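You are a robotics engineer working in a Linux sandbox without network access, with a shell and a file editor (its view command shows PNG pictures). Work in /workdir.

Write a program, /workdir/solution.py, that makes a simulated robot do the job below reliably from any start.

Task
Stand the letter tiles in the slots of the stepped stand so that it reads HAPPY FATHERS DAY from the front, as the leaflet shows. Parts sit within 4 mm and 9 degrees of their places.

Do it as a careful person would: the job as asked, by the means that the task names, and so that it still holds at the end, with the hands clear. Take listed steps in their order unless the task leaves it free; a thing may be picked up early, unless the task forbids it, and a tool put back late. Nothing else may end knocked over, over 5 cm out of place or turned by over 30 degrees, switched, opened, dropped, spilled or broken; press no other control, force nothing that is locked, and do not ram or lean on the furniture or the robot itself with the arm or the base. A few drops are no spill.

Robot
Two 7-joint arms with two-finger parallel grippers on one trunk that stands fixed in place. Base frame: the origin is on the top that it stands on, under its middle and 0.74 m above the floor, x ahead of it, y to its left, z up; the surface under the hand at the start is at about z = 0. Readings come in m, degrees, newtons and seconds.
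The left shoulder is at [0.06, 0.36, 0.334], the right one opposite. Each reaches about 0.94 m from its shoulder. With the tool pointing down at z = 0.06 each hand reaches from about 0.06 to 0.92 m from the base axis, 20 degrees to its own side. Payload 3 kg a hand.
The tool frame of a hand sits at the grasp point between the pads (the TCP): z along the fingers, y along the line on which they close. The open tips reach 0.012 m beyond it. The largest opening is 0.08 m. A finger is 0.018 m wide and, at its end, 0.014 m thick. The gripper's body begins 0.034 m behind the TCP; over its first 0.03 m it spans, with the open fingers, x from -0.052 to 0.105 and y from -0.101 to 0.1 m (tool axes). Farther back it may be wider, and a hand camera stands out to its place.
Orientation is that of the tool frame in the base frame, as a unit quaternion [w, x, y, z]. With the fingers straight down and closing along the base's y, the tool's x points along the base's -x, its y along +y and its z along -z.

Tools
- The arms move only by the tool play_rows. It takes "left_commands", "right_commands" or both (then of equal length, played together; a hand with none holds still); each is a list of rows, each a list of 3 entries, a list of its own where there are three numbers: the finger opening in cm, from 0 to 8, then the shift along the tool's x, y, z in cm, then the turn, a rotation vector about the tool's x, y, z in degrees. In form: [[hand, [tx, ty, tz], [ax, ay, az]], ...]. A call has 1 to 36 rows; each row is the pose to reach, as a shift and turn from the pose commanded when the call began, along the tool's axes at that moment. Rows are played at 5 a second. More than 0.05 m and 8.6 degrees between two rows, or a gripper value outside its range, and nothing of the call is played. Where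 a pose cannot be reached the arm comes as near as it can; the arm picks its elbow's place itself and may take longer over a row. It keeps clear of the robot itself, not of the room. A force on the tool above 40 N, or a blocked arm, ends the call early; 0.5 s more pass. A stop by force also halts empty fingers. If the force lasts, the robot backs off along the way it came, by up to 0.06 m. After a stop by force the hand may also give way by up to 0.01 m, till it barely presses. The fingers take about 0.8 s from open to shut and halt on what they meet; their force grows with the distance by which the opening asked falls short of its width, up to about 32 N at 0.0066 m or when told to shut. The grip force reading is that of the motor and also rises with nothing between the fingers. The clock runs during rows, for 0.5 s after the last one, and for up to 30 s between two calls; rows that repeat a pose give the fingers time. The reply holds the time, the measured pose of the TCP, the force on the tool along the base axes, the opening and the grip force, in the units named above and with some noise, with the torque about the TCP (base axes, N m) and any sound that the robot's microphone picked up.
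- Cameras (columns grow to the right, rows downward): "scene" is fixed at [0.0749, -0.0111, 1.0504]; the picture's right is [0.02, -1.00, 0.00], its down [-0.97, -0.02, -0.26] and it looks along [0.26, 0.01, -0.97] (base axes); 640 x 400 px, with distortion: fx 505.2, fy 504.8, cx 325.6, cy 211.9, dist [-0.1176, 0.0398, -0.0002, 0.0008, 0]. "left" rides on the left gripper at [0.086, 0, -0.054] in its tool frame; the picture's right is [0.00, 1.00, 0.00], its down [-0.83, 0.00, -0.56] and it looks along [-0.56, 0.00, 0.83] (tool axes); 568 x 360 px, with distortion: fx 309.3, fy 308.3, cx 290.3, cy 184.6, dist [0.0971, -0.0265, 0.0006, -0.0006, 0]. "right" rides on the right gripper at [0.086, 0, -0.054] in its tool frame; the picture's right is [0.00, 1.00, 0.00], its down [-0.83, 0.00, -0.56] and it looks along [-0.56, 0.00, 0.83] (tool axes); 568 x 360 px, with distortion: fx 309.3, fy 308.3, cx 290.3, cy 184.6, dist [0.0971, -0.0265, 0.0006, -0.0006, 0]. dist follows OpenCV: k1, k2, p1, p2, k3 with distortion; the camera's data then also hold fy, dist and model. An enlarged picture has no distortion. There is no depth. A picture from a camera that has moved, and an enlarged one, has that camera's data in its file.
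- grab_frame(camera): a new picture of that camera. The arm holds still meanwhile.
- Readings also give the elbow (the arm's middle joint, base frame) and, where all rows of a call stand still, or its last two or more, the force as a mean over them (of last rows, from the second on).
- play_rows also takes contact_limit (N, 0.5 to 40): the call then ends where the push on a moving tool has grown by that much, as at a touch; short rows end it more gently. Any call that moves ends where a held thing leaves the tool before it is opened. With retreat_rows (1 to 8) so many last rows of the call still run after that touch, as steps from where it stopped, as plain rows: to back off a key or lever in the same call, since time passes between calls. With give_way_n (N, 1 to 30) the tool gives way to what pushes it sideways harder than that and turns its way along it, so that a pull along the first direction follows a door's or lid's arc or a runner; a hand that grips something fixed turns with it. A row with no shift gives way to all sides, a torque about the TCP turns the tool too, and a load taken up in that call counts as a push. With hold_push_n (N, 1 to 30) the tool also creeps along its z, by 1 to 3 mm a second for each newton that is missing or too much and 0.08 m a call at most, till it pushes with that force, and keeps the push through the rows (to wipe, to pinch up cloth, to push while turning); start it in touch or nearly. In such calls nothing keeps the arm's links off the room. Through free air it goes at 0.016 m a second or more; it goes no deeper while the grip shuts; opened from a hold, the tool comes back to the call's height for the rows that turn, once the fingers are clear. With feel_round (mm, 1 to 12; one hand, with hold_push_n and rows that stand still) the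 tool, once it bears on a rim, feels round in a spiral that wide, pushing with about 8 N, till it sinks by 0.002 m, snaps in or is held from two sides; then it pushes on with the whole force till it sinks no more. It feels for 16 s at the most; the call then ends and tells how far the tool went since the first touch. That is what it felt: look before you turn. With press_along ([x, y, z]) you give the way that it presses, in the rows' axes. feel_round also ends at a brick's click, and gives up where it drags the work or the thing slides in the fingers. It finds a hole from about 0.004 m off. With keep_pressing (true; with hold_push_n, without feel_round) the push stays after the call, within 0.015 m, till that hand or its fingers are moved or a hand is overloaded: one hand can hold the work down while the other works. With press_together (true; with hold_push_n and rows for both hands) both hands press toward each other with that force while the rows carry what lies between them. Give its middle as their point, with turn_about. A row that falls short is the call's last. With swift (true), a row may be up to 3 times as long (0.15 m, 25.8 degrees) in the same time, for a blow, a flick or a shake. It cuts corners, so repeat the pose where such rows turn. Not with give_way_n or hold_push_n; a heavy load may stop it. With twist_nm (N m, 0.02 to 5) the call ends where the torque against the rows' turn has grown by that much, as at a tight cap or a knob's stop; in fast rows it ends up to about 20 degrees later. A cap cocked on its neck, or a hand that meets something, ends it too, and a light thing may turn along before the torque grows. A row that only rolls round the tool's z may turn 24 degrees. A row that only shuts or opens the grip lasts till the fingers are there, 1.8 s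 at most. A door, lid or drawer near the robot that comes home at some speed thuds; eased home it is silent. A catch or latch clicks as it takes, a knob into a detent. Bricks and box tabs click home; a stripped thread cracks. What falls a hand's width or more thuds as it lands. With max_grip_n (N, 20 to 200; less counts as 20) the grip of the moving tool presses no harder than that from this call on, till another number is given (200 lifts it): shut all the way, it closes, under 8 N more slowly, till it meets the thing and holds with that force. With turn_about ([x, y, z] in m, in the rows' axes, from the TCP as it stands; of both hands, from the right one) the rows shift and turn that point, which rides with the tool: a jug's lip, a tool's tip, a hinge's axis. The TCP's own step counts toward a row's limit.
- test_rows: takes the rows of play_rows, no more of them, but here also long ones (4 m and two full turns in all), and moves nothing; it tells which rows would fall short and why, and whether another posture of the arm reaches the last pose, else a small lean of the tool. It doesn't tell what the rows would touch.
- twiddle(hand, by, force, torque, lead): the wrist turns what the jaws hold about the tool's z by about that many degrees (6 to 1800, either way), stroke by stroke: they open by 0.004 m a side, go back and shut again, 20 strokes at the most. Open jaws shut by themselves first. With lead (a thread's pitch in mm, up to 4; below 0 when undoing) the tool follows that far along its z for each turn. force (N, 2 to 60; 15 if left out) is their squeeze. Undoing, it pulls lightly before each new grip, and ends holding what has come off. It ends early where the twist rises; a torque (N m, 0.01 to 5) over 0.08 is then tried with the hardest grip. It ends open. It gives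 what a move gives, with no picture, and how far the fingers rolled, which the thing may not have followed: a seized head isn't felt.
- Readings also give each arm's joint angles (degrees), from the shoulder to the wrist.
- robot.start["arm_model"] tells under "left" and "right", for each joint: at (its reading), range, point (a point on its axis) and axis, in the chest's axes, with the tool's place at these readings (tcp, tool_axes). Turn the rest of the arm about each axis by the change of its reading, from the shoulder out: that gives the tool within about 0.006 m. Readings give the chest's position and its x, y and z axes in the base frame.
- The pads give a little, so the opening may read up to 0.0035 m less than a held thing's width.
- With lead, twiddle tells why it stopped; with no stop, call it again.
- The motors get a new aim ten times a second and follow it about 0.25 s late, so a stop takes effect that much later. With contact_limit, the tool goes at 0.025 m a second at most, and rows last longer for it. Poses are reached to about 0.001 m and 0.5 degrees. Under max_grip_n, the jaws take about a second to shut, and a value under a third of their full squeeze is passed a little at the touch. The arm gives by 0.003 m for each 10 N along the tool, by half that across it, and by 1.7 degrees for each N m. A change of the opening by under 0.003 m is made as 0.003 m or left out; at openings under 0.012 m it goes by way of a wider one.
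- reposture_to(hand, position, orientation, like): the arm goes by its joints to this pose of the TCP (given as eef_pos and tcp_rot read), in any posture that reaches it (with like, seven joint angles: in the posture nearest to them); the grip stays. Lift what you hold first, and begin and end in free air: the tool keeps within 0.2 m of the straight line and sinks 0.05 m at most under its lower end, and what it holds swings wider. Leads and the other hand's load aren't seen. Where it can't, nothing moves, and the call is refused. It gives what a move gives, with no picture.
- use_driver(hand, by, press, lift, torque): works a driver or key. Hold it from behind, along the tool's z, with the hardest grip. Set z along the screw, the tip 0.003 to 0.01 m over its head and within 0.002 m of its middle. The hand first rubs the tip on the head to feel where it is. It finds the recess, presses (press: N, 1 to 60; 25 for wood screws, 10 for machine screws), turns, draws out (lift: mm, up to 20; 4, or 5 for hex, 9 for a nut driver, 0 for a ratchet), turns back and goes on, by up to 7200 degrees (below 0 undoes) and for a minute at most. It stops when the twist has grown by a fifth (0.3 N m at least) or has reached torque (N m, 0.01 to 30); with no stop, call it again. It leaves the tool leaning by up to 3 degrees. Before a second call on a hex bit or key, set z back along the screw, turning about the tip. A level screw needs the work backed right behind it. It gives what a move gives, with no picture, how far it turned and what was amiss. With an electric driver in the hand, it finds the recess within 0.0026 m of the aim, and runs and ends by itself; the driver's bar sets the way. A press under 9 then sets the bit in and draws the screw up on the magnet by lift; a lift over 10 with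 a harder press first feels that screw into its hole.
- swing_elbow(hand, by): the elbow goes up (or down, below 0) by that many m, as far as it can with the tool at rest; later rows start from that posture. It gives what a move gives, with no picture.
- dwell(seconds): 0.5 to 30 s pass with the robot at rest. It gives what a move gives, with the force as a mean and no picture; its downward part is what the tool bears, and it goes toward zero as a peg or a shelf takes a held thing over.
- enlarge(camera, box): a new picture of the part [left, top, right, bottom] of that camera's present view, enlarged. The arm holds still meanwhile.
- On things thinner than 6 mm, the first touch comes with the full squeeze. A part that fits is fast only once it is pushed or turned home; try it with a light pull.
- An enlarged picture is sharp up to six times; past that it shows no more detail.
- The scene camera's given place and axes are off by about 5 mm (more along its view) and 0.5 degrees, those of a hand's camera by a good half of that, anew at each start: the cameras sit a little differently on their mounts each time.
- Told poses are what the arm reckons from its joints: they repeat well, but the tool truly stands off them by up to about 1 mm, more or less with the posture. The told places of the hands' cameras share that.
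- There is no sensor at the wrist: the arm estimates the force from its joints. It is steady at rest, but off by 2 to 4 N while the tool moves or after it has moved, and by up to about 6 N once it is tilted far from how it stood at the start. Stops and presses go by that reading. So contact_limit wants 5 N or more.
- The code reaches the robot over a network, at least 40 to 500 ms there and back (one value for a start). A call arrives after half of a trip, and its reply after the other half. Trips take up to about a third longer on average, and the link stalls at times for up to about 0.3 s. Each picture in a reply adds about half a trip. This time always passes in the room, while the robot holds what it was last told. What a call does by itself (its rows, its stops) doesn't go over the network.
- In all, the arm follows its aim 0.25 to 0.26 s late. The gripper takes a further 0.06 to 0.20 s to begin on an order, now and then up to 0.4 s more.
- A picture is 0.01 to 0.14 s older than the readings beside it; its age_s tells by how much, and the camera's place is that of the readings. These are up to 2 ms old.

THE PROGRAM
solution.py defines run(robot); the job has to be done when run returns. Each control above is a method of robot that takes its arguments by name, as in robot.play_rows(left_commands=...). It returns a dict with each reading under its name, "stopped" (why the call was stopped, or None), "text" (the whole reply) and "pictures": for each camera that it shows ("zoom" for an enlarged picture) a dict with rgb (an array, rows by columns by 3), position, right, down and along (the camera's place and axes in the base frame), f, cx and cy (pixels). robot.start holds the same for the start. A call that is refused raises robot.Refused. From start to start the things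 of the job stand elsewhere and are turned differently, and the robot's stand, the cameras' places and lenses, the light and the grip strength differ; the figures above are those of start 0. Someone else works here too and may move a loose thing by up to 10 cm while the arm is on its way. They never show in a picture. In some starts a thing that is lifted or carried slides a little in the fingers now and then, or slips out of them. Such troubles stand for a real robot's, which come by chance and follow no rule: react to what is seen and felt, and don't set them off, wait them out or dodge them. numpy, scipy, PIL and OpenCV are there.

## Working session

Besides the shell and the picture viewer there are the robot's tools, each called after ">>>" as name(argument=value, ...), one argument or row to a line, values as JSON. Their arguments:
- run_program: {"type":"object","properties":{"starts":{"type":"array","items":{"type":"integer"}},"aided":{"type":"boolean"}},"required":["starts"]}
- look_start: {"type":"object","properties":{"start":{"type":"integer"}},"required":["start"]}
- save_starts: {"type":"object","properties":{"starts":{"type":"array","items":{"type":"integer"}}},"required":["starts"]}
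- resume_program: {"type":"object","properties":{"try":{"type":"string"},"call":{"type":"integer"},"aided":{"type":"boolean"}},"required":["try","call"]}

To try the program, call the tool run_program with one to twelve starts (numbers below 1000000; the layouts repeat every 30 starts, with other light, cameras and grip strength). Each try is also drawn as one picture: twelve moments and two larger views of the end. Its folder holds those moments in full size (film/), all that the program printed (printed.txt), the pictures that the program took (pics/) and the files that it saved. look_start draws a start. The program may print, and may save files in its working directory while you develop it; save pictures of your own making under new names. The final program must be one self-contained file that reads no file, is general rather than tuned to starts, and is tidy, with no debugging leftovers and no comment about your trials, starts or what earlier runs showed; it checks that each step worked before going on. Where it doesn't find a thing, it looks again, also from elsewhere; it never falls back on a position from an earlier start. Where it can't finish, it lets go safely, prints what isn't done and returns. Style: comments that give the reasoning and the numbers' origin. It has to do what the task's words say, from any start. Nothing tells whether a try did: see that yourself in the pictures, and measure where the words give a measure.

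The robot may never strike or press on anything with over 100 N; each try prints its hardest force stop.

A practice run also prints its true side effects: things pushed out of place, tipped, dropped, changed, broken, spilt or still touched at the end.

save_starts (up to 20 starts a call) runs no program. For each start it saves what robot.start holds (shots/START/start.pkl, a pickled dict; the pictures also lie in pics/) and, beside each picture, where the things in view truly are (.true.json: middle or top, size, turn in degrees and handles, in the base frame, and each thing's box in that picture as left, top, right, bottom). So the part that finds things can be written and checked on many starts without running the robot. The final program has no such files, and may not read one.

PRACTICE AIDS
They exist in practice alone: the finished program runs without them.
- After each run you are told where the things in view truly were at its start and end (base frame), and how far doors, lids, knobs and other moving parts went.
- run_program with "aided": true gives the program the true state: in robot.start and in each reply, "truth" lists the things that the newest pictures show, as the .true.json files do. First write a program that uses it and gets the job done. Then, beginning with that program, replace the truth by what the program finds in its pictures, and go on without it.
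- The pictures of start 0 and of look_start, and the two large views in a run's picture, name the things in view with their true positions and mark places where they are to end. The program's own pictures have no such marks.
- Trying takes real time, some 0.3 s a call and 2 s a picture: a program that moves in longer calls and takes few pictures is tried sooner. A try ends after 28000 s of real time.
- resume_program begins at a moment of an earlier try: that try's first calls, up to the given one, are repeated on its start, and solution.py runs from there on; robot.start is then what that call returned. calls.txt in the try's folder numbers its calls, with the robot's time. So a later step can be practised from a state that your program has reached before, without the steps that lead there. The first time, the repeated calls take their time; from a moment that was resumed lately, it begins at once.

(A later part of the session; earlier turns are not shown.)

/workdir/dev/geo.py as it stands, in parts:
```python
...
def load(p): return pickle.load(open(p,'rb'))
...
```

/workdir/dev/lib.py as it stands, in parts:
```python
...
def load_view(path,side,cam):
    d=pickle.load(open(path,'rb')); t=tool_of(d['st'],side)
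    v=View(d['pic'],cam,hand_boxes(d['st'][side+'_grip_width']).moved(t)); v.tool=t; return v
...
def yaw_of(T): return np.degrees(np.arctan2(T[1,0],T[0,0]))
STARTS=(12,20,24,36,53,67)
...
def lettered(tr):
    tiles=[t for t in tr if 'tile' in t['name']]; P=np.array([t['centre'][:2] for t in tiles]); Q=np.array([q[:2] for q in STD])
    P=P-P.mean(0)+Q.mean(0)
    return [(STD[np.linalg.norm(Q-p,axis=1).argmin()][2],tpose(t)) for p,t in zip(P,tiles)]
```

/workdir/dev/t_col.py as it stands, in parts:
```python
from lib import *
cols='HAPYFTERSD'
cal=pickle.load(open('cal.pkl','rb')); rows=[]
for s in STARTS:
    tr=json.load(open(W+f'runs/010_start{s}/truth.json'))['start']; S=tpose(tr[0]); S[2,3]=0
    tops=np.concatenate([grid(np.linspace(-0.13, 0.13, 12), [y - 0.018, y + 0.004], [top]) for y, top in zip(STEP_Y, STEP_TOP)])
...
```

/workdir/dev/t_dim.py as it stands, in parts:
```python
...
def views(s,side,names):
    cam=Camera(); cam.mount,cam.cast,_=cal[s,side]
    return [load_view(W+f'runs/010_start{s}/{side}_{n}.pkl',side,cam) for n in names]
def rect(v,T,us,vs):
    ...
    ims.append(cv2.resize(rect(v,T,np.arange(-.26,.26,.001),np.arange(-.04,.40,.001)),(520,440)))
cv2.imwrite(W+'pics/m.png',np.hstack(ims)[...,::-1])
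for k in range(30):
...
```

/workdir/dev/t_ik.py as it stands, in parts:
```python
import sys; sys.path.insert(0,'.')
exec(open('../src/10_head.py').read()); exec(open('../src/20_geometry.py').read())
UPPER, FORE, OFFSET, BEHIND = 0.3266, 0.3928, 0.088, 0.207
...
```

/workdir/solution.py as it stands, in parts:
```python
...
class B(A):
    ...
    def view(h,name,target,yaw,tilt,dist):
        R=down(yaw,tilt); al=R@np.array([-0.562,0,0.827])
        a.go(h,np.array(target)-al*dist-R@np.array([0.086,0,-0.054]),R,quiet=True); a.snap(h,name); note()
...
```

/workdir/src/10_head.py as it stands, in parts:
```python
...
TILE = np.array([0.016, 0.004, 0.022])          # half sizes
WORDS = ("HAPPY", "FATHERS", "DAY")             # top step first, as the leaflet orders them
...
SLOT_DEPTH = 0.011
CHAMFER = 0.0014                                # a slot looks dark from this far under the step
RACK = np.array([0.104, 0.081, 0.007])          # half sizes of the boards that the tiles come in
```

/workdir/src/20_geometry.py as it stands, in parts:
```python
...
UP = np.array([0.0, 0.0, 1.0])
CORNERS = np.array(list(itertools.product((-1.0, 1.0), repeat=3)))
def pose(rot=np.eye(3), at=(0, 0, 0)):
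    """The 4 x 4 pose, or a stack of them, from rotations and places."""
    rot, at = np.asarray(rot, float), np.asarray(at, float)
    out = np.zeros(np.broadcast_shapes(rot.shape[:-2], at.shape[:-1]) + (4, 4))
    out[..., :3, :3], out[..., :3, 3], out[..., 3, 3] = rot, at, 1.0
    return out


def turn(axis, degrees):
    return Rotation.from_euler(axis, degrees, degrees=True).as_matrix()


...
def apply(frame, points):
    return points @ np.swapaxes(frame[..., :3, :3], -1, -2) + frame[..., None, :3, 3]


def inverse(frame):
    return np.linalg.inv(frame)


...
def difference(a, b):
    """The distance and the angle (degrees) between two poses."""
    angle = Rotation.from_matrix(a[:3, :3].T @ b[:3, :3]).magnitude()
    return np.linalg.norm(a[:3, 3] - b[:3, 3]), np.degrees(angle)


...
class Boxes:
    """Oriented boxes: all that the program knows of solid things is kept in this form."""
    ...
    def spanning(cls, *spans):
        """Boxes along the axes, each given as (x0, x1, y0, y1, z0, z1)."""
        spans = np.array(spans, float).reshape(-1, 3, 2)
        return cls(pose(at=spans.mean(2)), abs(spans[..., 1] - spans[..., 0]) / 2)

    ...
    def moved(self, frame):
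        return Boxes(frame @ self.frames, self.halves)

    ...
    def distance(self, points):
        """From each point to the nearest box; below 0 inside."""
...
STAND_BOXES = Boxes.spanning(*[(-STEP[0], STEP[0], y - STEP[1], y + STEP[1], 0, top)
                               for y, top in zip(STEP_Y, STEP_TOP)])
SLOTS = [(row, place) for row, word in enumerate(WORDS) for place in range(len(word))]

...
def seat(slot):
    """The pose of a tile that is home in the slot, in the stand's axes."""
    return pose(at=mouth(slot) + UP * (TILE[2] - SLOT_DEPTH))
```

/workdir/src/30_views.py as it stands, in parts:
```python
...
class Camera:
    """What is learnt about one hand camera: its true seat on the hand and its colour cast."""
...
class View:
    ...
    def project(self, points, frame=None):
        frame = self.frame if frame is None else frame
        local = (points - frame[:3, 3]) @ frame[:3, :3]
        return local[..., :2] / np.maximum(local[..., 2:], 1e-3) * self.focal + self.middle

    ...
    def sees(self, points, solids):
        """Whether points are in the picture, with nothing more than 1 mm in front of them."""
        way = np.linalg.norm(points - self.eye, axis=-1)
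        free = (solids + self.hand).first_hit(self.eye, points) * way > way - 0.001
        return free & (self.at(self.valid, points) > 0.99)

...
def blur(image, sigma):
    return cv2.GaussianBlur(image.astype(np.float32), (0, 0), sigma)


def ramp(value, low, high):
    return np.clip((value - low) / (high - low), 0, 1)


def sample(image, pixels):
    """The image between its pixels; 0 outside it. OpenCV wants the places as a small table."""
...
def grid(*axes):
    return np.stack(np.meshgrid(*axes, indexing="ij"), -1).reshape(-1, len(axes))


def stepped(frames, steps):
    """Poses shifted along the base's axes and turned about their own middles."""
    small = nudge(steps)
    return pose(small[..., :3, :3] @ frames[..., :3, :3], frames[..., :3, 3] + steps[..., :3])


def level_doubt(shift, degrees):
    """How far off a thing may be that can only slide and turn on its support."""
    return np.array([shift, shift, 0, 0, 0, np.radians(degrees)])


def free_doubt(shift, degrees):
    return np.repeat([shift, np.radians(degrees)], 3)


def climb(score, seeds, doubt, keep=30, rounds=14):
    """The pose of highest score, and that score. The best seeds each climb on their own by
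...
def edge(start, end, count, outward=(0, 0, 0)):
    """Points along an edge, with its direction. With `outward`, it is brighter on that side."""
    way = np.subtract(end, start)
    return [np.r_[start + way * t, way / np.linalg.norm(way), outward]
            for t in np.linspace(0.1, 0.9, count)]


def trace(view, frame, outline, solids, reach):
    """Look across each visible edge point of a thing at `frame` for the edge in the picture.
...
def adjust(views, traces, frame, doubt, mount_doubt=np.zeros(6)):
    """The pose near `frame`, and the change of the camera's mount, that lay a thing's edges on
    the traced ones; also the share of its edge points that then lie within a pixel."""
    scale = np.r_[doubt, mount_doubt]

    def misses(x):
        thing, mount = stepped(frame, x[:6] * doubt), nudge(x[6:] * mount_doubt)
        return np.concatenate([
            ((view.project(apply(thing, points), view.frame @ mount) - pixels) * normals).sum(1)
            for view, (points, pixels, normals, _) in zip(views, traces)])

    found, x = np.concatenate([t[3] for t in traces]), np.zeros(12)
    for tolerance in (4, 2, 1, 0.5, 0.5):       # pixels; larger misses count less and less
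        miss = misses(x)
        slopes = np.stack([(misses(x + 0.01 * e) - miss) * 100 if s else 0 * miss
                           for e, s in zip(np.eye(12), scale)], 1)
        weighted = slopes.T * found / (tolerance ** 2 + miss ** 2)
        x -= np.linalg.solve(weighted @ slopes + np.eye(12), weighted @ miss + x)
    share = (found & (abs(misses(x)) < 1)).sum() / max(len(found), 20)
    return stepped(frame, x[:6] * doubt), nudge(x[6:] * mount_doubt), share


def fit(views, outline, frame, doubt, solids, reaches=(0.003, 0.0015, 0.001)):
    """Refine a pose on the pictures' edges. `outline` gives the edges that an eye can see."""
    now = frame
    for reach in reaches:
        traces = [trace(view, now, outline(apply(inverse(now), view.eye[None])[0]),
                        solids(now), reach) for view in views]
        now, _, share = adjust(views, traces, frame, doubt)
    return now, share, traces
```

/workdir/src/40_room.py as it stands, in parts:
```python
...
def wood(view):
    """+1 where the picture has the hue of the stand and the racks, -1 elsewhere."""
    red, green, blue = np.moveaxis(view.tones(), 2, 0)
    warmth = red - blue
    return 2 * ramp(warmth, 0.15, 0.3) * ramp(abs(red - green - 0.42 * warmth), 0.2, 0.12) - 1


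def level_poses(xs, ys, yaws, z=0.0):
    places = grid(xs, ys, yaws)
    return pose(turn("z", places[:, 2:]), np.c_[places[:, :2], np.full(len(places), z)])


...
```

```bash
cd /workdir && python3 - <<'E'
p='src/10_head.py'; s=open(p).read()
s=s.replace('''RACK = np.array([0.104, 0.081, 0.007])          # half sizes of the boards that the tiles come in
''','''RACK = np.array([0.1045, 0.087, 0.007])         # half sizes of the boards that the tiles come in
RACK_FLOOR = 0.005                              # height of the floor of a rack's slots
SHEET = (0.21, 0.297, 28.0)                     # the leaflet (A3): half width, height, degrees of lean
''')
open(p,'w').write(s)
E
cat >> src/40_room.py <<'E'


def find_racks(view, stand):
    """The two boards: rectangles of wood, with none round them, apart from the stand."""
    known = STAND_BOXES.moved(stand) + view.hand
    racks = Boxes()
    inside = grid(np.linspace(-0.97, 0.97, 9), np.linspace(-0.97, 0.97, 9), [1.0])
    rim = inside[abs(inside[:, :2]).max(1) > 0.9] * [1.07, 1.07, 1]
    for _ in range(2):
        is_wood = blur(wood(view) * view.valid * np.isinf(view.depth(known + racks)), 1.5)

        def score(frames):
            return (view.at(is_wood, apply(frames, inside * RACK)).mean(1)
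                    - 0.5 * view.at(is_wood, apply(frames, rim * RACK)).mean(1))

        seeds = level_poses(np.arange(0.15, 0.6, 0.02), np.arange(-0.5, 0.5, 0.02),
                            np.arange(0, 180, 15), RACK[2])
        frame, value = climb(score, seeds, level_doubt(0.01, 5), keep=10, rounds=20)
        if value > 0.5:
            racks += Boxes(frame, RACK)
    return racks


def busy(view):
    """From 0 on smooth surfaces to 1 at print and edges."""
    light = blur(view.tones().mean(2), 0.7)
    return ramp(np.hypot(*np.gradient(light)), 0.012, 0.03)


def find_leaflet(views, known):
    """The leaflet is a leaning sheet full of print, with smooth table before it. Its pose has
    the origin in the middle of its foot and z up the sheet. None if its edges aren't found."""
    half, height, lean = SHEET
    inside = grid(np.linspace(-0.2, 0.2, 15), [0], np.linspace(0.008, 0.2, 8))
    rim = np.r_[grid(np.linspace(-0.2, 0.2, 15), [0], [-0.012, -0.025]),
                grid([-half - 0.012, half + 0.012], [0], np.linspace(0, 0.1, 6))]
    maps = [blur((2 * cv2.morphologyEx(busy(view), cv2.MORPH_CLOSE, np.ones((25, 25))) - 1)
                 * view.valid * cv2.erode(np.isinf(view.depth(known + view.hand)) * 1.0,
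                                          np.ones((9, 9))), 2) for view in views]

    def score(frames):
        return sum(view.at(image, apply(frames, inside)).mean(1)
                   - view.at(image, apply(frames, rim)).mean(1) for view, image in zip(views, maps))

    seeds = level_poses(np.arange(0.35, 0.7, 0.015), np.arange(-0.3, 0.3, 0.02),
                        np.arange(-130, -45, 6)) @ pose(turn("x", -lean))
    rough, _ = climb(score, seeds, level_doubt(0.01, 3), keep=10, rounds=20)
    outline = np.array(edge((-half, 0, 0), (half, 0, 0), 30)
                       + edge((-half, 0, 0), (-half, 0, 0.7 * height), 15)
                       + edge((half, 0, 0), (half, 0, 0.7 * height), 15))
    frame, share, _ = fit(views, lambda eye: outline, rough, level_doubt(0.01, 2),
                          lambda frame: known, reaches=(0.008, 0.004, 0.003))
    return frame, share, rough


def bare_spots(view, known):
    """Places on the table with nothing but smooth grey within 3 cm."""
    tones = view.tones()
    grey = (np.ptp(tones, axis=2) < 0.2) & (busy(view) < 0.5) & np.isinf(view.depth(known))
    spots = grid(np.arange(0.16, 0.6, 0.02), np.arange(-0.4, 0.41, 0.02), [0.0])
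    round_about = grid(*[np.linspace(-0.03, 0.03, 9)] * 2, [0.0])
    return spots[view.at(grey * view.valid, spots[:, None] + round_about).mean(1) > 0.98]
E
cat > src/50_tiles.py <<'E'

# ------------------------------------------------------------------------------ finding the tiles

# The paints as log(red / green) and log(blue / green); then the table, and wood in light and shade.
PAINTS = dict(H=(0.88, -0.08), A=(0.16, -0.95), P=(-0.3, 0.47), Y=(-0.55, -0.48), F=(0.33, 0.53),
              T=(0.66, -0.6), E=(-0.7, 0.02), R=(0.54, 0.2))
GROUNDS = ((0.0, 0.0), (0.19, -0.27), (0.3, -0.42), (0.42, -0.55))
DARK_INK = "AD"
FLIPS = pose(np.array([np.diag(d) for d in ((1, 1, 1), (-1, -1, 1), (-1, 1, -1), (1, -1, -1))]))
RESTING = pose(np.array([np.eye(3), turn("x", 180), turn("y", 90), turn("y", -90),
                         turn("x", 90), turn("x", -90)]))


def face_points(axis, counts):
    """The middles of a grid of patches on the tile's face across that axis, on its + side."""
    return grid(*[[1.0] if k == axis else (np.arange(n) + 0.5) / n * 2 - 1
                  for k, n in enumerate(counts)]) * TILE


FACES = [face_points(axis, (8, 2, 10)) for axis in range(3)]


def tile_outline(eye):
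    """The tile's edges that the eye sees. An edge between two faces is left out where one of
    them is seen at a grazing angle, as it would be mistaken for the outline next to it."""
    edges = []
    for k, (i, j) in enumerate(((1, 2), (0, 2), (0, 1))):
        for a, b in itertools.product((-1, 1), repeat=2):
            start = TILE.copy()
            start[[i, j]] *= a, b
            facing = ((eye - start) * np.sign(start))[[i, j]] / np.linalg.norm(eye)
            if facing.max() > 0 and not 0 < facing.min() < 0.25:
                edges += edge(start, start * (1 - 2 * np.eye(3)[k]), 3 if k == 1 else 10)
    return np.array(edges)


class Evidence:
    """For one view and letter, how much each pixel looks like such a tile, from -1 to 1."""

    def __init__(self, view, letter, room):
        tones = view.tones()
        hue = tones[..., ::2] - tones[..., 1:2]
        if letter in PAINTS:
            near = [np.exp(-((hue - np.float32(c)) ** 2).sum(2) / 0.04) + 1e-30
                    for c in (PAINTS[letter], *PAINTS.values(), *GROUNDS)]
            paint = near[0] / sum(near[1:])
        else:
            # Black and white have no hue; they stand out by brightness from what is round them.
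            # On the table, the shaded side of a white tile is as grey as the table: undecided.
            light = tones.max(2)
            around = cv2.medianBlur((light * 40).astype(np.uint8), 151) / 40
            tint = np.linalg.norm(hue, axis=2)
            if letter == "S":
                paint = ramp(tint, 0.36, 0.24) * ramp(light - around, -0.45, -0.7)
            else:
                on_wood = cv2.erode(np.isfinite(view.depth(room.woodwork())) * 1.0, np.ones((5, 5)))
                paint = ramp(tint, 0.3, 0.2) * ramp(light - around, -0.8, -0.6) * (
                    0.45 + 0.55 * np.maximum(on_wood, ramp(light - around, 0.08, 0.18)))
        self.view = view
        self.depth = np.minimum(view.depth(room.solids() + TABLE), 10)
        # Tiles that are known already, and the fingers, speak neither for nor against a pose.
        explained = np.isfinite(view.depth(view.hand + room.tile_boxes(letter)))
        self.image = blur((2 * paint - 1) * view.valid * ~explained, 0.7)

    def at(self, points):
        """The evidence at points, and whether they are in open view."""
        pixels = self.view.project(points)
        depth = (points - self.view.eye) @ self.view.frame[:3, 2]
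        seen = ramp(sample(self.depth, pixels) - depth, -0.003, -0.001)
        return sample(self.image, pixels) * seen, seen

    def cover(self, frames):
        """The evidence summed over the outline of a tile at each pose, and the area of that."""
        eye = apply(inverse(frames), self.view.eye[None])[:, 0]
        total, area = 0, 0
        for axis, face in enumerate(FACES):
            points = face * np.where(np.arange(3) == axis, np.sign(eye), 1)[:, None]
            patch = (4 * TILE.prod() / TILE[axis] / len(face)
                     * np.maximum(abs(eye[:, axis]) - TILE[axis], 0) / np.linalg.norm(eye, axis=1))
            value, seen = self.at(apply(frames, points))
            total, area = total + patch * value.sum(1), area + patch * seen.sum(1)
        return total, area


def match_tile(evidence, seeds, doubt, room, prior=None):
    """Fit a tile to its colour and then to the edges. Gives its pose and a grade: the share of
    its edges that are found, lessened where its inside has the wrong colour."""
    def score(frames):
        return sum(e.cover(frames)[0] for e in evidence)

    def solids(frame):
        return room.solids() + TABLE

    views = [e.view for e in evidence]
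    rough, _ = climb(score, seeds, doubt, keep=min(len(seeds), 24))
    frame, share, _ = fit(views, tile_outline, rough, doubt, solids, (0.002, 0.001, 0.001), prior)
    total, area = np.sum([e.cover(frame[None]) for e in evidence], 0)[:, 0]
    return frame, share * ramp(total / max(area, 2e-4), -0.3, 0.2)


def settled(frame, room):
    """The pose set square on its support, if it is that within 6 degrees and 3 mm; else None."""
    axis = abs(frame[2, :3]).argmax()
    upward = frame[:3, axis] * np.sign(frame[2, axis])
    heights = room.support_heights(frame[:3, 3], standing=axis == 2) + TILE[axis]
    height = heights[abs(heights - frame[2, 3]).argmin()]
    if upward[2] < np.cos(np.radians(6)) or abs(height - frame[2, 3]) > 0.003:
        return None
    return stepped(frame, np.r_[0, 0, height - frame[2, 3], np.cross(upward, UP)])


def search_tiles(views, letter, count, room):
    """Up to `count` tiles of that letter that aren't known yet, lying or standing anyhow.
    Cells of space that have the tile's colour in all views that see them are tried in turn."""
    axes = [np.arange(0.05, 0.66, 0.006), np.arange(-0.5, 0.5, 0.006), np.arange(0.006, 0.12, 0.006)]
    cells = grid(*axes)
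    evidence = [Evidence(view, letter, room) for view in views]
    value, seen = np.sum([e.at(cells) for e in evidence], 0)
    votes = (value / (seen + 1)).reshape([len(a) for a in axes])
    votes = ndimage.uniform_filter(np.maximum(votes, 0) ** 2, 3).ravel()
    rng, found = np.random.default_rng(0), []
    for _ in range(count + 5):
        place = cells[votes.argmax()]
        if votes.max() < 0.01 or sum(grade > 0.8 for _, grade in found) == count:
            break
        near = sorted(evidence, key=lambda e: np.linalg.norm(e.view.eye - place))
        near = [e for e in near if e.view.at(e.view.valid, place[None])[0] > 0.5][:4]
        turns = np.concatenate([turn("z", rng.uniform(0, 180, (1800, 1)))
                                @ np.tile(RESTING[::2, :3, :3], (600, 1, 1)),
                                Rotation.random(600, random_state=0).as_matrix()])
        seeds = pose(turns, place + rng.normal(size=(len(turns), 3)) * 0.007)
        frame, grade = match_tile(near, seeds, free_doubt(0.004, 10), room)
        square = settled(frame, room)
        if square is not None:
            frame, grade = match_tile(near, square[None], level_doubt(0.001, 3), room)
        votes[np.linalg.norm((cells - place) * [1, 1, 0.5], axis=1) < 0.015] = 0
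        if grade > 0.5 and all(difference(frame, other)[0] > 0.02 for other, _ in found):
            found.append((frame, grade))
            votes[Boxes(frame, TILE).distance(cells) < 0.012] = 0
    return sorted(found, key=lambda f: -f[1])[:count]
E
python3 - <<'E'
p='/workdir/src/30_views.py'; s=open(p).read()
s=s.replace('''def fit(views, outline, frame, doubt, solids, reaches=(0.003, 0.0015, 0.001)):
    """Refine a pose on the pictures' edges. `outline` gives the edges that an eye can see."""
    now = frame
    for reach in reaches:
        traces = [trace(view, now, outline(apply(inverse(now), view.eye[None])[0]),
                        solids(now), reach) for view in views]
        now, _, share = adjust(views, traces, frame, doubt)
    return now, share, traces''','''def fit(views, outline, frame, doubt, solids, reaches=(0.003, 0.0015, 0.001), prior=None):
    """Refine a pose on the pictures' edges. `outline` gives the edges that an eye can see,
    `solids` what may hide them. What the edges leave open is taken from the prior pose."""
    prior = frame if prior is None else prior
    for reach in reaches:
        traces = [trace(view, frame, outline(apply(inverse(frame), view.eye[None])[0]),
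                        solids(frame), reach) for view in views]
        frame, _, share = adjust(views, traces, prior, doubt)
    return frame, share, traces''')
s=s.replace("for tolerance in (4, 2, 1, 0.5, 0.5): ","for tolerance in (16, 4, 2, 1, 0.5, 0.5): ")
open(p,'w').write(s)
p='/workdir/src/20_geometry.py'; s=open(p).read()
s=s.replace("SLOTS = [(row","TABLE = Boxes.spanning((-0.3, 0.9, -0.9, 0.9, -0.1, 0))\nSLOTS = [(row")
open(p,'w').write(s)
E
cat > src/55_scene.py <<'E'


class Tile:
    def __init__(self, letter, frame):
        self.letter, self.frame = letter, frame     # the frame is None in the hand, and when lost
        self.slot = None                            # set once it is seen to be home


class Room:
    """What is known of the things on the table."""

    def __init__(self):
        self.stand, self.racks, self.leaflet = None, Boxes(), Boxes()
        self.tiles, self.spots = [], np.zeros((0, 3))

    def filled(self):
        return [tile.slot for tile in self.tiles if tile.slot]

    def woodwork(self):
        return self.racks + STAND_BOXES.moved(self.stand)

    def tile_boxes(self, letter=None):
        frames = [self.stand @ seat(t.slot) if t.slot else t.frame for t in self.tiles
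                  if t.frame is not None and letter in (None, t.letter)]
        return Boxes(frames, [TILE] * len(frames))

    def solids(self):
        return self.woodwork() + self.leaflet + self.tile_boxes()

    def support_heights(self, place, standing):
        """The heights at which the foot of a tile at this place can rest."""
        heights, foot = [0.0], place * [1, 1, 0]
        if self.racks.distance(foot) < 0.003:
            heights = [2 * RACK[2]] + [RACK_FLOOR] * int(standing)
        for frame, half in zip(STAND_BOXES.frames, STAND_BOXES.halves):
            if Boxes(self.stand @ frame, half).distance(foot) < 0.003:
                heights += [2 * half[2]] + [2 * half[2] - SLOT_DEPTH] * int(standing)
        return np.array(heights)
E
cat >> dev/lib.py <<'E'
def draw(v,boxes,im=None,col=(0,255,255),k=1):
    if im is None: im=cv2.resize(v.rgb[...,::-1].astype(np.uint8),None,fx=k,fy=k,interpolation=cv2.INTER_CUBIC).copy()
    for f,h in zip(boxes.frames,boxes.halves):
        c=((v.project(apply(f,CORNERS*h))+.5)*k-.5).clip(-5e3,5e3)
        for i in range(8):
            for b in(1,2,4):
                if not i&b: cv2.line(im,tuple((c[i]*16).astype(int)),tuple((c[i|b]*16).astype(int)),col,1,cv2.LINE_AA,4)
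    return im
E
cat > dev/t_room.py <<'E'
from lib import *
cal=pickle.load(open('cal.pkl','rb')); ims=[]
for s in STARTS:
    tr=json.load(open(W+f'runs/010_start{s}/truth.json'))['start']; V={}
    for side in('right','left'):
        cam=Camera(); cam.mount,cam.cast,S=cal[s,side]
        for n in('top','c0','c1','c2','r0','r1','leaf')[:7 if side=='right' else 6]: V[side[0]+n]=load_view(W+f'runs/010_start{s}/{side}_{n}.pkl',side,cam)
    room=Room(); room.stand=S; t0=time.time()
    room.racks=find_racks(V['rtop'],S)
    L,sh,rough=find_leaflet([V['rtop'],V['rleaf']],room.woodwork())
    room.leaflet=Boxes.spanning((-.21,.21,0,.004,0,.297)).moved(L)
    room.spots=bare_spots(V['rtop'],room.solids())
    print(s,'racks',room.racks.frames[:,:2,3].ravel(),'leaf',L[:2,3],yaw_of(L).round(1),round(sh,2),np.round(difference(L,rough),3),'t %.1f'%(time.time()-t0)); t0=time.time()
    truth=lettered(tr); line=''
    for c in 'HAPYFTERSD':
        n=''.join(WORDS).count(c); f=search_tiles([V[k] for k in('rr0','rr1','lr0','lr1','rtop','ltop')],c,n,room)
        if len(f)<n: line+=f' {c} MISSING'
        for F,g in f:
            room.tiles.append(Tile(c,F)); T=min([T for k,T in truth if k==c],key=lambda T:difference(T,F)[0])
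            line+=' %s %.2f (%.1f %.1f %.1f %.0f)'%(c,g,*((F-T)[:3,3]*1000),min(difference(T@q,F)[1] for q in FLIPS))
    print(line,'t %.1f'%(time.time()-t0))
    im=draw(V['rtop'],room.solids())
    for p in V['rtop'].project(room.spots): cv2.circle(im,tuple(p.astype(int)),2,(0,0,255),-1)
    ims.append(im)
cv2.imwrite(W+'pics/m.png',np.vstack([np.hstack(ims[:3]),np.hstack(ims[3:])]))
E
cd dev && python3 t_room.py
```

```text
12 racks [ 0.334 -0.269  0.336  0.277] leaf [ 0.539 -0.008] -86.8 0.73 [0.011 1.826] t 0.6
 H 0.90 (0.2 -0.3 0.0 0) H 0.90 (0.3 -0.9 0.0 0) A 0.89 (-0.8 0.1 0.0 1) A 0.84 (0.1 -1.0 0.0 0) A 0.83 (0.4 -0.9 0.0 1) P MISSING Y 0.93 (-1.1 -0.4 0.0 1) Y 0.92 (0.6 -0.5 0.0 1) F 0.91 (-0.4 0.3 0.0 0) T MISSING E 0.77 (-0.9 -0.6 0.0 1) R 0.93 (0.4 -1.2 0.0 0) S 0.90 (-0.8 0.9 0.0 0) D 0.54 (132.9 -425.1 -3.3 91) t 17.8
20 racks [ 0.333 -0.268  0.335  0.277] leaf [ 0.512 -0.051] -96.3 0.43 [0.005 0.685] t 0.5
 H 0.92 (-0.7 1.1 0.0 1) H 0.83 (-0.7 0.6 0.0 1) A 0.86 (-0.1 1.6 0.0 1) A 0.83 (-0.8 0.4 0.0 1) A 0.80 (-1.1 0.4 0.0 2) P MISSING Y 0.90 (-0.2 1.0 0.0 1) Y 0.78 (-0.5 1.7 0.0 1) F 0.79 (-0.0 1.4 0.0 1) T MISSING E 0.78 (-0.3 1.3 0.0 2) R 0.89 (-0.8 0.3 0.0 0) S 0.73 (0.1 1.9 0.0 1) D 0.68 (89.7 -257.8 58.8 94) t 22.4
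24 racks [ 0.335 -0.218  0.333  0.327] leaf [0.466 0.091] -88.2 0.55 [0.015 3.211] t 0.5
 H 0.93 (-1.6 0.8 0.0 0) H 0.86 (-1.9 0.9 0.0 0) A 0.87 (-2.9 -4.1 -6.1 14) A 0.83 (-1.9 0.8 0.0 1) A 0.80 (-1.3 0.5 0.0 0) P MISSING Y 0.90 (-1.5 0.2 0.0 1) Y 0.89 (-1.7 0.8 0.0 0) F 0.91 (-1.1 0.2 0.0 0) T 0.67 (-1.2 0.2 0.0 0) E 0.77 (-1.3 0.2 0.0 1) R 0.89 (-2.2 0.8 0.0 0) S 0.77 (-1.3 -3.7 -9.4 7) D 0.84 (104.6 -393.0 71.3 93) t 16.0
36 racks [ 0.339 -0.365  0.332  0.18 ] leaf [ 0.498 -0.181] -80.0 0.72 [0.011 0.956] t 0.5
 H 0.84 (-0.4 -2.5 0.5 6) H 0.74 (-0.4 0.1 0.0 1) A 0.72 (0.3 0.1 0.0 1) A 0.72 (3.2 -2.4 -3.9 3) A 0.63 (-1.6 -6.1 -3.2 3) P MISSING Y 0.72 (-0.3 -1.2 0.0 2) Y 0.72 (0.6 0.0 0.0 1) F 0.80 (0.8 -0.5 -10.5 12) T MISSING E 0.70 (0.4 -0.1 0.0 2) R 0.82 (-1.2 -0.3 0.0 0) S 0.75 (1.0 -0.3 0.0 1) D 0.57 (68.6 -289.8 49.2 109) t 30.3
53 racks [ 0.285 -0.218  0.287  0.327] leaf [0.446 0.144] -91.3 0.58 [0.011 2.392] t 0.7
 H 0.95 (1.7 2.2 -3.2 1) H 0.85 (0.7 3.0 -8.8 90) A 0.91 (-0.6 18.7 -16.8 84) A 0.90 (0.7 -0.3 0.0 1) A 0.80 (-0.8 0.9 0.0 1) P 0.87 (-0.2 1.2 0.0 2) P 0.85 (1.0 -0.4 0.0 1) Y 0.91 (0.9 3.2 -3.8 69) Y 0.86 (-0.9 0.2 0.0 1) F 0.90 (0.0 1.2 0.0 2) T 0.78 (-0.3 0.7 0.0 1) E 0.97 (-0.3 -0.1 0.0 0) R 0.85 (1.5 2.3 -3.0 1) S 0.76 (-0.7 1.4 0.0 1) D 0.55 (133.5 -348.6 116.3 52) t 29.2
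67 racks [ 0.334  0.278  0.336 -0.268] leaf [ 0.462 -0.104] -94.0 0.2 [0.003 0.605] t 0.7
 H 0.95 (-0.7 -2.5 3.2 3) H 0.80 (-0.6 -0.4 0.0 0) A 0.92 (0.7 0.3 0.0 2) A 0.78 (0.1 0.1 0.0 1) A 0.72 (-1.0 -1.2 0.0 1) P MISSING Y 0.92 (0.5 0.8 0.0 1) Y 0.85 (-0.5 -1.1 0.0 1) F 0.93 (1.0 -0.6 -4.1 3) T 0.53 (0.2 0.5 0.0 1) E 0.94 (0.1 0.7 0.0 1) R 0.86 (-0.6 -0.6 0.0 1) S 0.83 (1.1 -5.9 -9.5 6) D 0.75 (65.2 -304.2 53.2 102) t 26.0
```

View /workdir/pics/m.png

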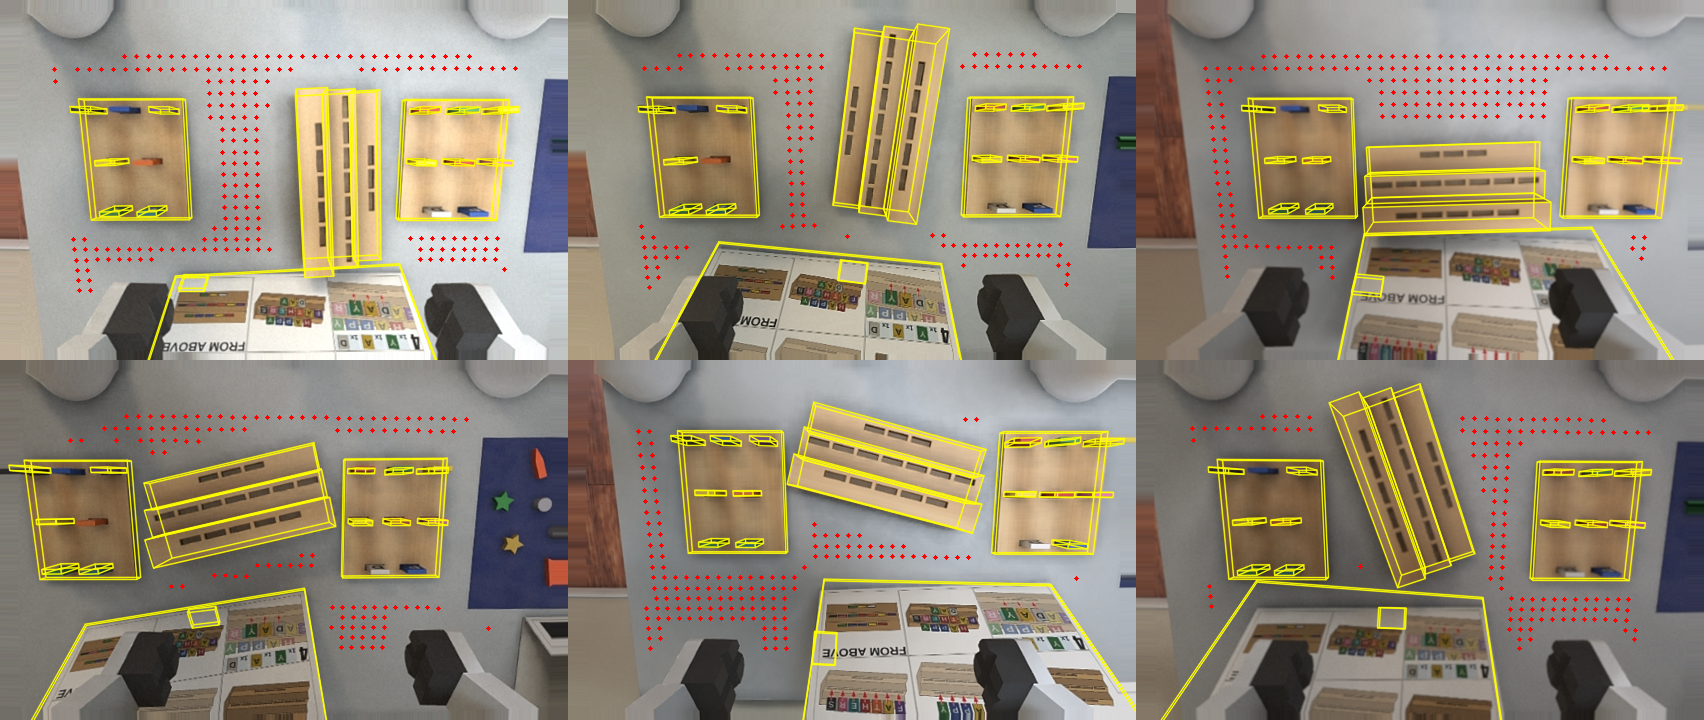

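```bash
cd /workdir && python3 - <<'E'
p='src/40_room.py'; s=open(p).read()
a=s.index('def busy(view)')
s=s[:a]+'''def busy(view):
    """From 0 on smooth surfaces and soft shadows to 1 at print and edges."""
    light = view.tones().mean(2)
    return ramp(abs(blur(light, 0.7) - blur(light, 2.5)), 0.025, 0.06)


def find_leaflet(views, known):
    """The leaflet is a leaning sheet full of print, with a white margin that is brighter than
    the table beside it. None if its edges aren't found."""
    half, height, lean = SHEET
    outline = np.array(edge((-1.2 * half, 0, 0), (1.2 * half, 0, 0), 30, (0, 0, 1))
                       + edge((-half, 0, 0), (-half, 0, 0.6 * height), 12, (1, 0, 0))
                       + edge((half, 0, 0), (half, 0, 0.6 * height), 12, (-1, 0, 0)))
    printed = grid(np.linspace(-0.19, 0.19, 12), [0], np.linspace(0.02, 0.2, 5))
    maps = []
    for view in views:
        free = view.valid * cv2.erode(np.isinf(view.depth(known + view.hand)) * 1.0, np.ones((7, 7)))
        maps.append((view, np.dstack([view.tones().mean(2), free]),
                     cv2.morphologyEx(busy(view), cv2.MORPH_CLOSE, np.ones((25, 25))) * free))

    def score(frames):
        total = 0
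        for view, light, is_print in maps:
            paper, table = (view.at(light, apply(frames, outline[:, :3] + way * outline[:, 6:]))
                            for way in (0.004, -0.005))
            step = np.clip((paper - table)[..., 0], -0.1, 0.25) * (paper[..., 1] * table[..., 1] > 0.99)
            total += 4 * step.mean(1) + view.at(is_print, apply(frames, printed)).mean(1)
        return total

    seeds = level_poses(np.arange(0.35, 0.7, 0.007), np.arange(-0.3, 0.3, 0.014),
                        np.arange(-130, -45, 4)) @ pose(turn("x", -lean))
    rough, _ = climb(score, seeds, level_doubt(0.008, 3), rounds=20)
    frame, share, _ = fit(views, lambda eye: outline, rough, level_doubt(0.005, 2),
                          lambda frame: known, reaches=(0.004, 0.003))
    return frame, share, rough


def bare_spots(view, known):
    """Places on the table with nothing but smooth grey within 2 cm."""
    grey = (np.ptp(view.tones(), axis=2) < 0.25) & (busy(view) < 0.5) & np.isinf(view.depth(known))
    spots = grid(np.arange(0.16, 0.6, 0.02), np.arange(-0.4, 0.41, 0.02), [0.0])
    round_about = grid(*[np.linspace(-0.02, 0.02, 7)] * 2, [0.0])
    return spots[view.at(grey * view.valid, spots[:, None] + round_about).mean(1) > 0.98]
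'''
open(p,'w').write(s)
p='src/50_tiles.py'; s=open(p).read()
a=s.index('def settled(')
s=s[:a]+'''def search_tiles(views, letter, count, room, cells, liking=1.0, in_rack=False):
    """Up to `count` tiles of that letter that aren't known yet. The cells of space that have
    the tile's colour in the views that see them are tried in turn, the best liked first."""
    evidence = [Evidence(view, letter, room) for view in views]
    value, seen = np.sum([e.at(cells, e.spots()) for e in evidence], 0)
    votes = np.maximum(value / (seen + 1), 0) * liking
    rng, found = np.random.default_rng(0), []
    for _ in range(count + 4):
        place = cells[votes.argmax()]
        if votes.max() < 0.03 or sum(grade > 0.75 for _, grade in found) == count:
            break
        near = sorted(evidence, key=lambda e: np.linalg.norm(e.view.eye - place))
        near = [e for e in near if e.view.at(e.view.valid, place[None])[0] > 0.5][:4]
        places = place + rng.normal(size=(3000, 3)) * 0.009
        spins = turn("z", rng.uniform(0, 180, (len(places), 1)))
        if in_rack:
            seeds = pose(spins, places * [1, 1, 0] + UP * (RACK_FLOOR + TILE[2]))
        else:
            seeds = room.laid_down(pose(spins, places) @ RESTING[rng.integers(6, size=len(places))])
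        frame, grade = match_tile(near, seeds, level_doubt(0.003, 10), room)
        if not in_rack:
            # It may also lean on something. That is believed only if it fits clearly better.
            seeds = pose(Rotation.random(len(places), random_state=0).as_matrix(), places)
            leaning = match_tile(near, np.r_[frame[None], seeds], free_doubt(0.004, 12), room)
            if leaning[1] > grade + 0.1:
                frame, grade = leaning
        votes[np.linalg.norm((cells - place) * [1, 1, 0.5], axis=1) < 0.015] = 0
        if grade > 0.45 and all(difference(frame, other)[0] > 0.02 for other, _ in found):
            found.append((frame, grade))
            votes[Boxes(frame, TILE).distance(cells) < 0.012] = 0
    return sorted(found, key=lambda f: -f[1])[:count]
'''
s=s.replace('''        self.view = view
        self.depth = np.minimum(view.depth(room.solids() + TABLE), 10)
        # Tiles that are known already, and the fingers, speak neither for nor against a pose.
        explained = np.isfinite(view.depth(view.hand + room.tile_boxes(letter)))
        self.image = blur((2 * paint - 1) * view.valid * ~explained, 0.7)

    def at(self, points):
''','''        self.view = view
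        self.depth = np.minimum(view.depth(room.solids() + TABLE), 10)
        # Tiles that are known already, and the fingers, speak neither for nor against a pose;
        # nor does the leaflet's paper for a white tile.
        known = view.hand + room.tile_boxes(letter)
        if letter == "D":
            known += room.leaflet + room.tile_boxes()
        self.image = blur((2 * paint - 1) * view.valid * np.isinf(view.depth(known)), 0.7)

    def spots(self):
        """The evidence without specks, and without areas far larger than a tile. Smeared over
        35 mm, a tile's own evidence comes to 0.2 at most."""
        millimetre = 0.001 * self.view.focal[0] / self.view.eye[2]
        large = blur(np.maximum(self.image, 0), 35 * millimetre)
        return np.minimum(blur(self.image, 1.5 * millimetre), ramp(large, 0.4, 0.25))

    def at(self, points, image):
''')
s=s.replace("return sample(self.image, pixels) * seen, seen","return sample(image, pixels) * seen, seen")
s=s.replace("self.at(apply(frames, points))","self.at(apply(frames, points), self.image)")
open(p,'w').write(s)
p='src/55_scene.py'; s=open(p).read()
a=s.index('    def support_heights')
s=s[:a]+'''    def laid_down(self, frames):
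        """Level poses, each brought to rest on what is under its middle. Of those that stand
        on end over woodwork, every other one is taken to be in a slot."""
        frames, wood = frames.copy(), self.woodwork()
        above = frames[:, :3, 3] * [1, 1, 0]
        floor, depth = np.zeros(len(frames)), np.zeros(len(frames))
        for frame, half in zip(wood.frames, wood.halves):
            over = Boxes(frame, half).distance(above) < 0.001
            floor[over] = 2 * half[2]
            depth[over] = min(SLOT_DEPTH, 2 * half[2] - RACK_FLOOR)
        sunk = (abs(frames[:, 2, 2]) > 0.9) & (np.arange(len(frames)) % 2 == 0)
        frames[:, 2, 3] = floor - sunk * depth + abs(frames[:, 2, :3]) @ TILE
        return frames
'''
open(p,'w').write(s)
p='dev/t_room.py'; s=open(p).read()
s=s.replace("c,n,room)","c,n,room,cells,in_rack=True)").replace("    truth=lettered","    cells=apply(room.racks.frames,grid(np.arange(-.1,.1,.004),np.arange(-.085,.085,.004),[.025,.038])).reshape(-1,3)\n    truth=lettered")
open(p,'w').write(s)
E
cd dev && python3 t_room.py
```

```text
12 racks [ 0.334 -0.269  0.336  0.277] leaf [ 0.546 -0.002] -89.6 0.93 [0.001 0.438] t 1.7
 H 0.90 (0.2 -0.3 0.0 0) H 0.90 (0.3 -0.8 0.0 0) A 0.90 (-0.8 0.1 0.0 1) A 0.83 (0.1 -1.0 0.0 0) A 0.82 (0.4 -0.9 0.0 0) P 0.95 (-0.7 0.3 0.0 0) P 0.92 (0.1 -1.2 0.0 1) Y 0.93 (-1.1 -0.4 0.0 1) Y 0.91 (0.6 -0.5 0.0 1) F 0.91 (-0.4 0.3 0.0 0) T MISSING E 0.76 (-0.8 -0.7 0.0 1) R 0.93 (0.4 -1.2 0.0 0) S 0.90 (-0.8 0.9 0.0 0) D 0.88 (0.0 -1.4 0.0 0) t 16.1
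20 racks [ 0.333 -0.268  0.335  0.277] leaf [ 0.524 -0.05 ] -96.0 0.93 [0.002 0.184] t 1.6
 H 0.92 (-0.7 1.1 0.0 1) H 0.83 (-0.7 0.6 0.0 1) A 0.86 (-0.1 1.6 0.0 1) A 0.82 (-1.1 0.4 0.0 2) A 0.81 (-0.9 0.4 0.0 1) P 0.93 (-0.9 0.3 0.0 1) P 0.83 (0.0 1.5 0.0 1) Y 0.91 (-0.2 1.0 0.0 1) Y 0.78 (-0.5 1.7 0.0 1) F 0.80 (-0.0 1.4 0.0 1) T MISSING E 0.77 (-0.3 1.3 0.0 1) R 0.88 (-0.8 0.2 0.0 0) S 0.73 (0.1 1.9 0.0 1) D 0.79 (-1.1 0.2 0.0 0) t 16.1
24 racks [ 0.335 -0.218  0.333  0.327] leaf [0.481 0.092] -90.6 0.57 [0.002 0.151] t 1.6
 H 0.92 (-1.6 0.8 0.0 0) H 0.85 (-1.9 0.9 0.0 0) A 0.88 (-2.5 0.5 0.0 1) A 0.84 (-1.9 0.7 0.0 1) A 0.82 (-1.3 0.4 0.0 0) P 0.90 (-1.0 0.6 0.0 0) P 0.74 (-1.9 1.0 0.0 1) Y 0.90 (-1.5 0.2 0.0 1) Y 0.89 (-1.7 0.8 0.0 0) F 0.91 (-1.1 0.2 0.0 0) T 0.67 (-1.2 0.2 0.0 0) E 0.76 (-1.3 0.2 0.0 0) R 0.89 (-2.2 0.7 0.0 0) S 0.93 (-1.1 0.9 0.0 1) D 0.88 (-1.8 1.3 0.0 0) t 16.1
36 racks [ 0.339 -0.365  0.332  0.18 ] leaf [ 0.504 -0.181] -80.0 0.91 [0.001 0.187] t 1.6
 H 0.74 (-0.4 0.1 0.0 1) H 0.69 (0.6 -0.9 0.0 2) A 0.72 (0.3 0.1 0.0 1) A 0.68 (-1.3 -1.5 0.0 1) A 0.62 (0.9 -0.4 0.0 1) P 0.77 (-0.9 1.1 0.0 0) P 0.64 (1.1 -0.7 0.0 1) Y 0.73 (0.5 0.0 0.0 1) Y 0.72 (-0.3 -1.3 0.0 2) F 0.71 (0.3 -0.8 0.0 2) T MISSING E 0.72 (0.3 -0.1 0.0 1) R 0.81 (-1.2 -0.3 0.0 1) S 0.75 (1.0 -0.3 0.0 1) D 0.78 (-0.4 1.4 0.0 0) t 16.3
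53 racks [ 0.285 -0.218  0.287  0.327] leaf [0.454 0.137] -87.8 0.93 [0.001 0.187] t 1.7
 H 0.88 (0.9 0.2 0.0 1) H 0.86 (0.9 -0.1 0.0 1) A 0.90 (0.7 -0.3 0.0 1) A 0.78 (-0.8 0.9 0.0 1) A 0.73 (1.2 -0.1 0.0 1) P 0.87 (-0.2 1.2 0.0 2) P 0.86 (1.0 -0.4 0.0 1) Y 0.86 (-0.9 0.2 0.0 1) Y 0.85 (1.0 -0.1 0.0 1) F 0.90 (0.0 1.2 0.0 2) T 0.78 (-0.3 0.7 0.0 1) E 0.97 (-0.3 -0.1 0.0 1) R 0.82 (1.1 -0.2 0.0 0) S 0.77 (-0.7 1.5 0.0 1) D MISSING t 18.8
67 racks [ 0.334  0.278  0.336 -0.268] leaf [ 0.498 -0.103] -89.2 0.93 [0.001 0.492] t 1.5
 H 0.82 (-0.0 -0.9 0.0 1) H 0.78 (-0.7 -0.4 0.0 1) A 0.92 (0.7 0.3 0.0 2) A 0.79 (0.1 0.1 0.0 1) A 0.72 (-1.1 -1.2 0.0 1) P 0.93 (0.8 0.2 0.0 0) P 0.84 (-0.8 0.2 0.0 1) Y 0.91 (0.4 0.8 0.0 0) Y 0.85 (-0.4 -1.1 0.0 1) F 0.88 (0.5 -0.2 0.0 1) T 0.52 (0.2 0.5 0.0 0) E 0.93 (0.1 0.7 0.0 0) R 0.87 (-0.6 -0.6 0.0 1) S 0.90 (1.0 0.6 0.0 1) D 0.84 (-0.3 0.3 0.0 1) t 14.1
```

```bash
cd /workdir/dev && cat > t_ev.py <<'E'
from lib import *
cal=pickle.load(open('cal.pkl','rb')); ims=[]
for s,side,n,c in[(12,'left','r0','T'),(20,'left','r1','T'),(36,'left','r0','T'),(53,'right','r0','D'),(53,'right','r1','D'),(36,'left','r0','S')]:
    cam=Camera(); cam.mount,cam.cast,S=cal[s,side]
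    v=load_view(W+f'runs/010_start{s}/{side}_{n}.pkl',side,cam); room=Room(); room.stand=S
    room.racks=find_racks(load_view(W+f'runs/010_start{s}/{side}_top.pkl',side,cam),S)
    e=Evidence(v,c,room)
    ims.append(np.vstack([v.rgb[::2,::2,::-1],np.dstack([e.image[::2,::2]*127+127]*3),np.dstack([e.spots()[::2,::2]*127+127]*3)]).astype(np.uint8))
cv2.imwrite(W+'pics/m.png',np.hstack(ims))
E
python3 t_ev.py
```

```text
(no output)
```

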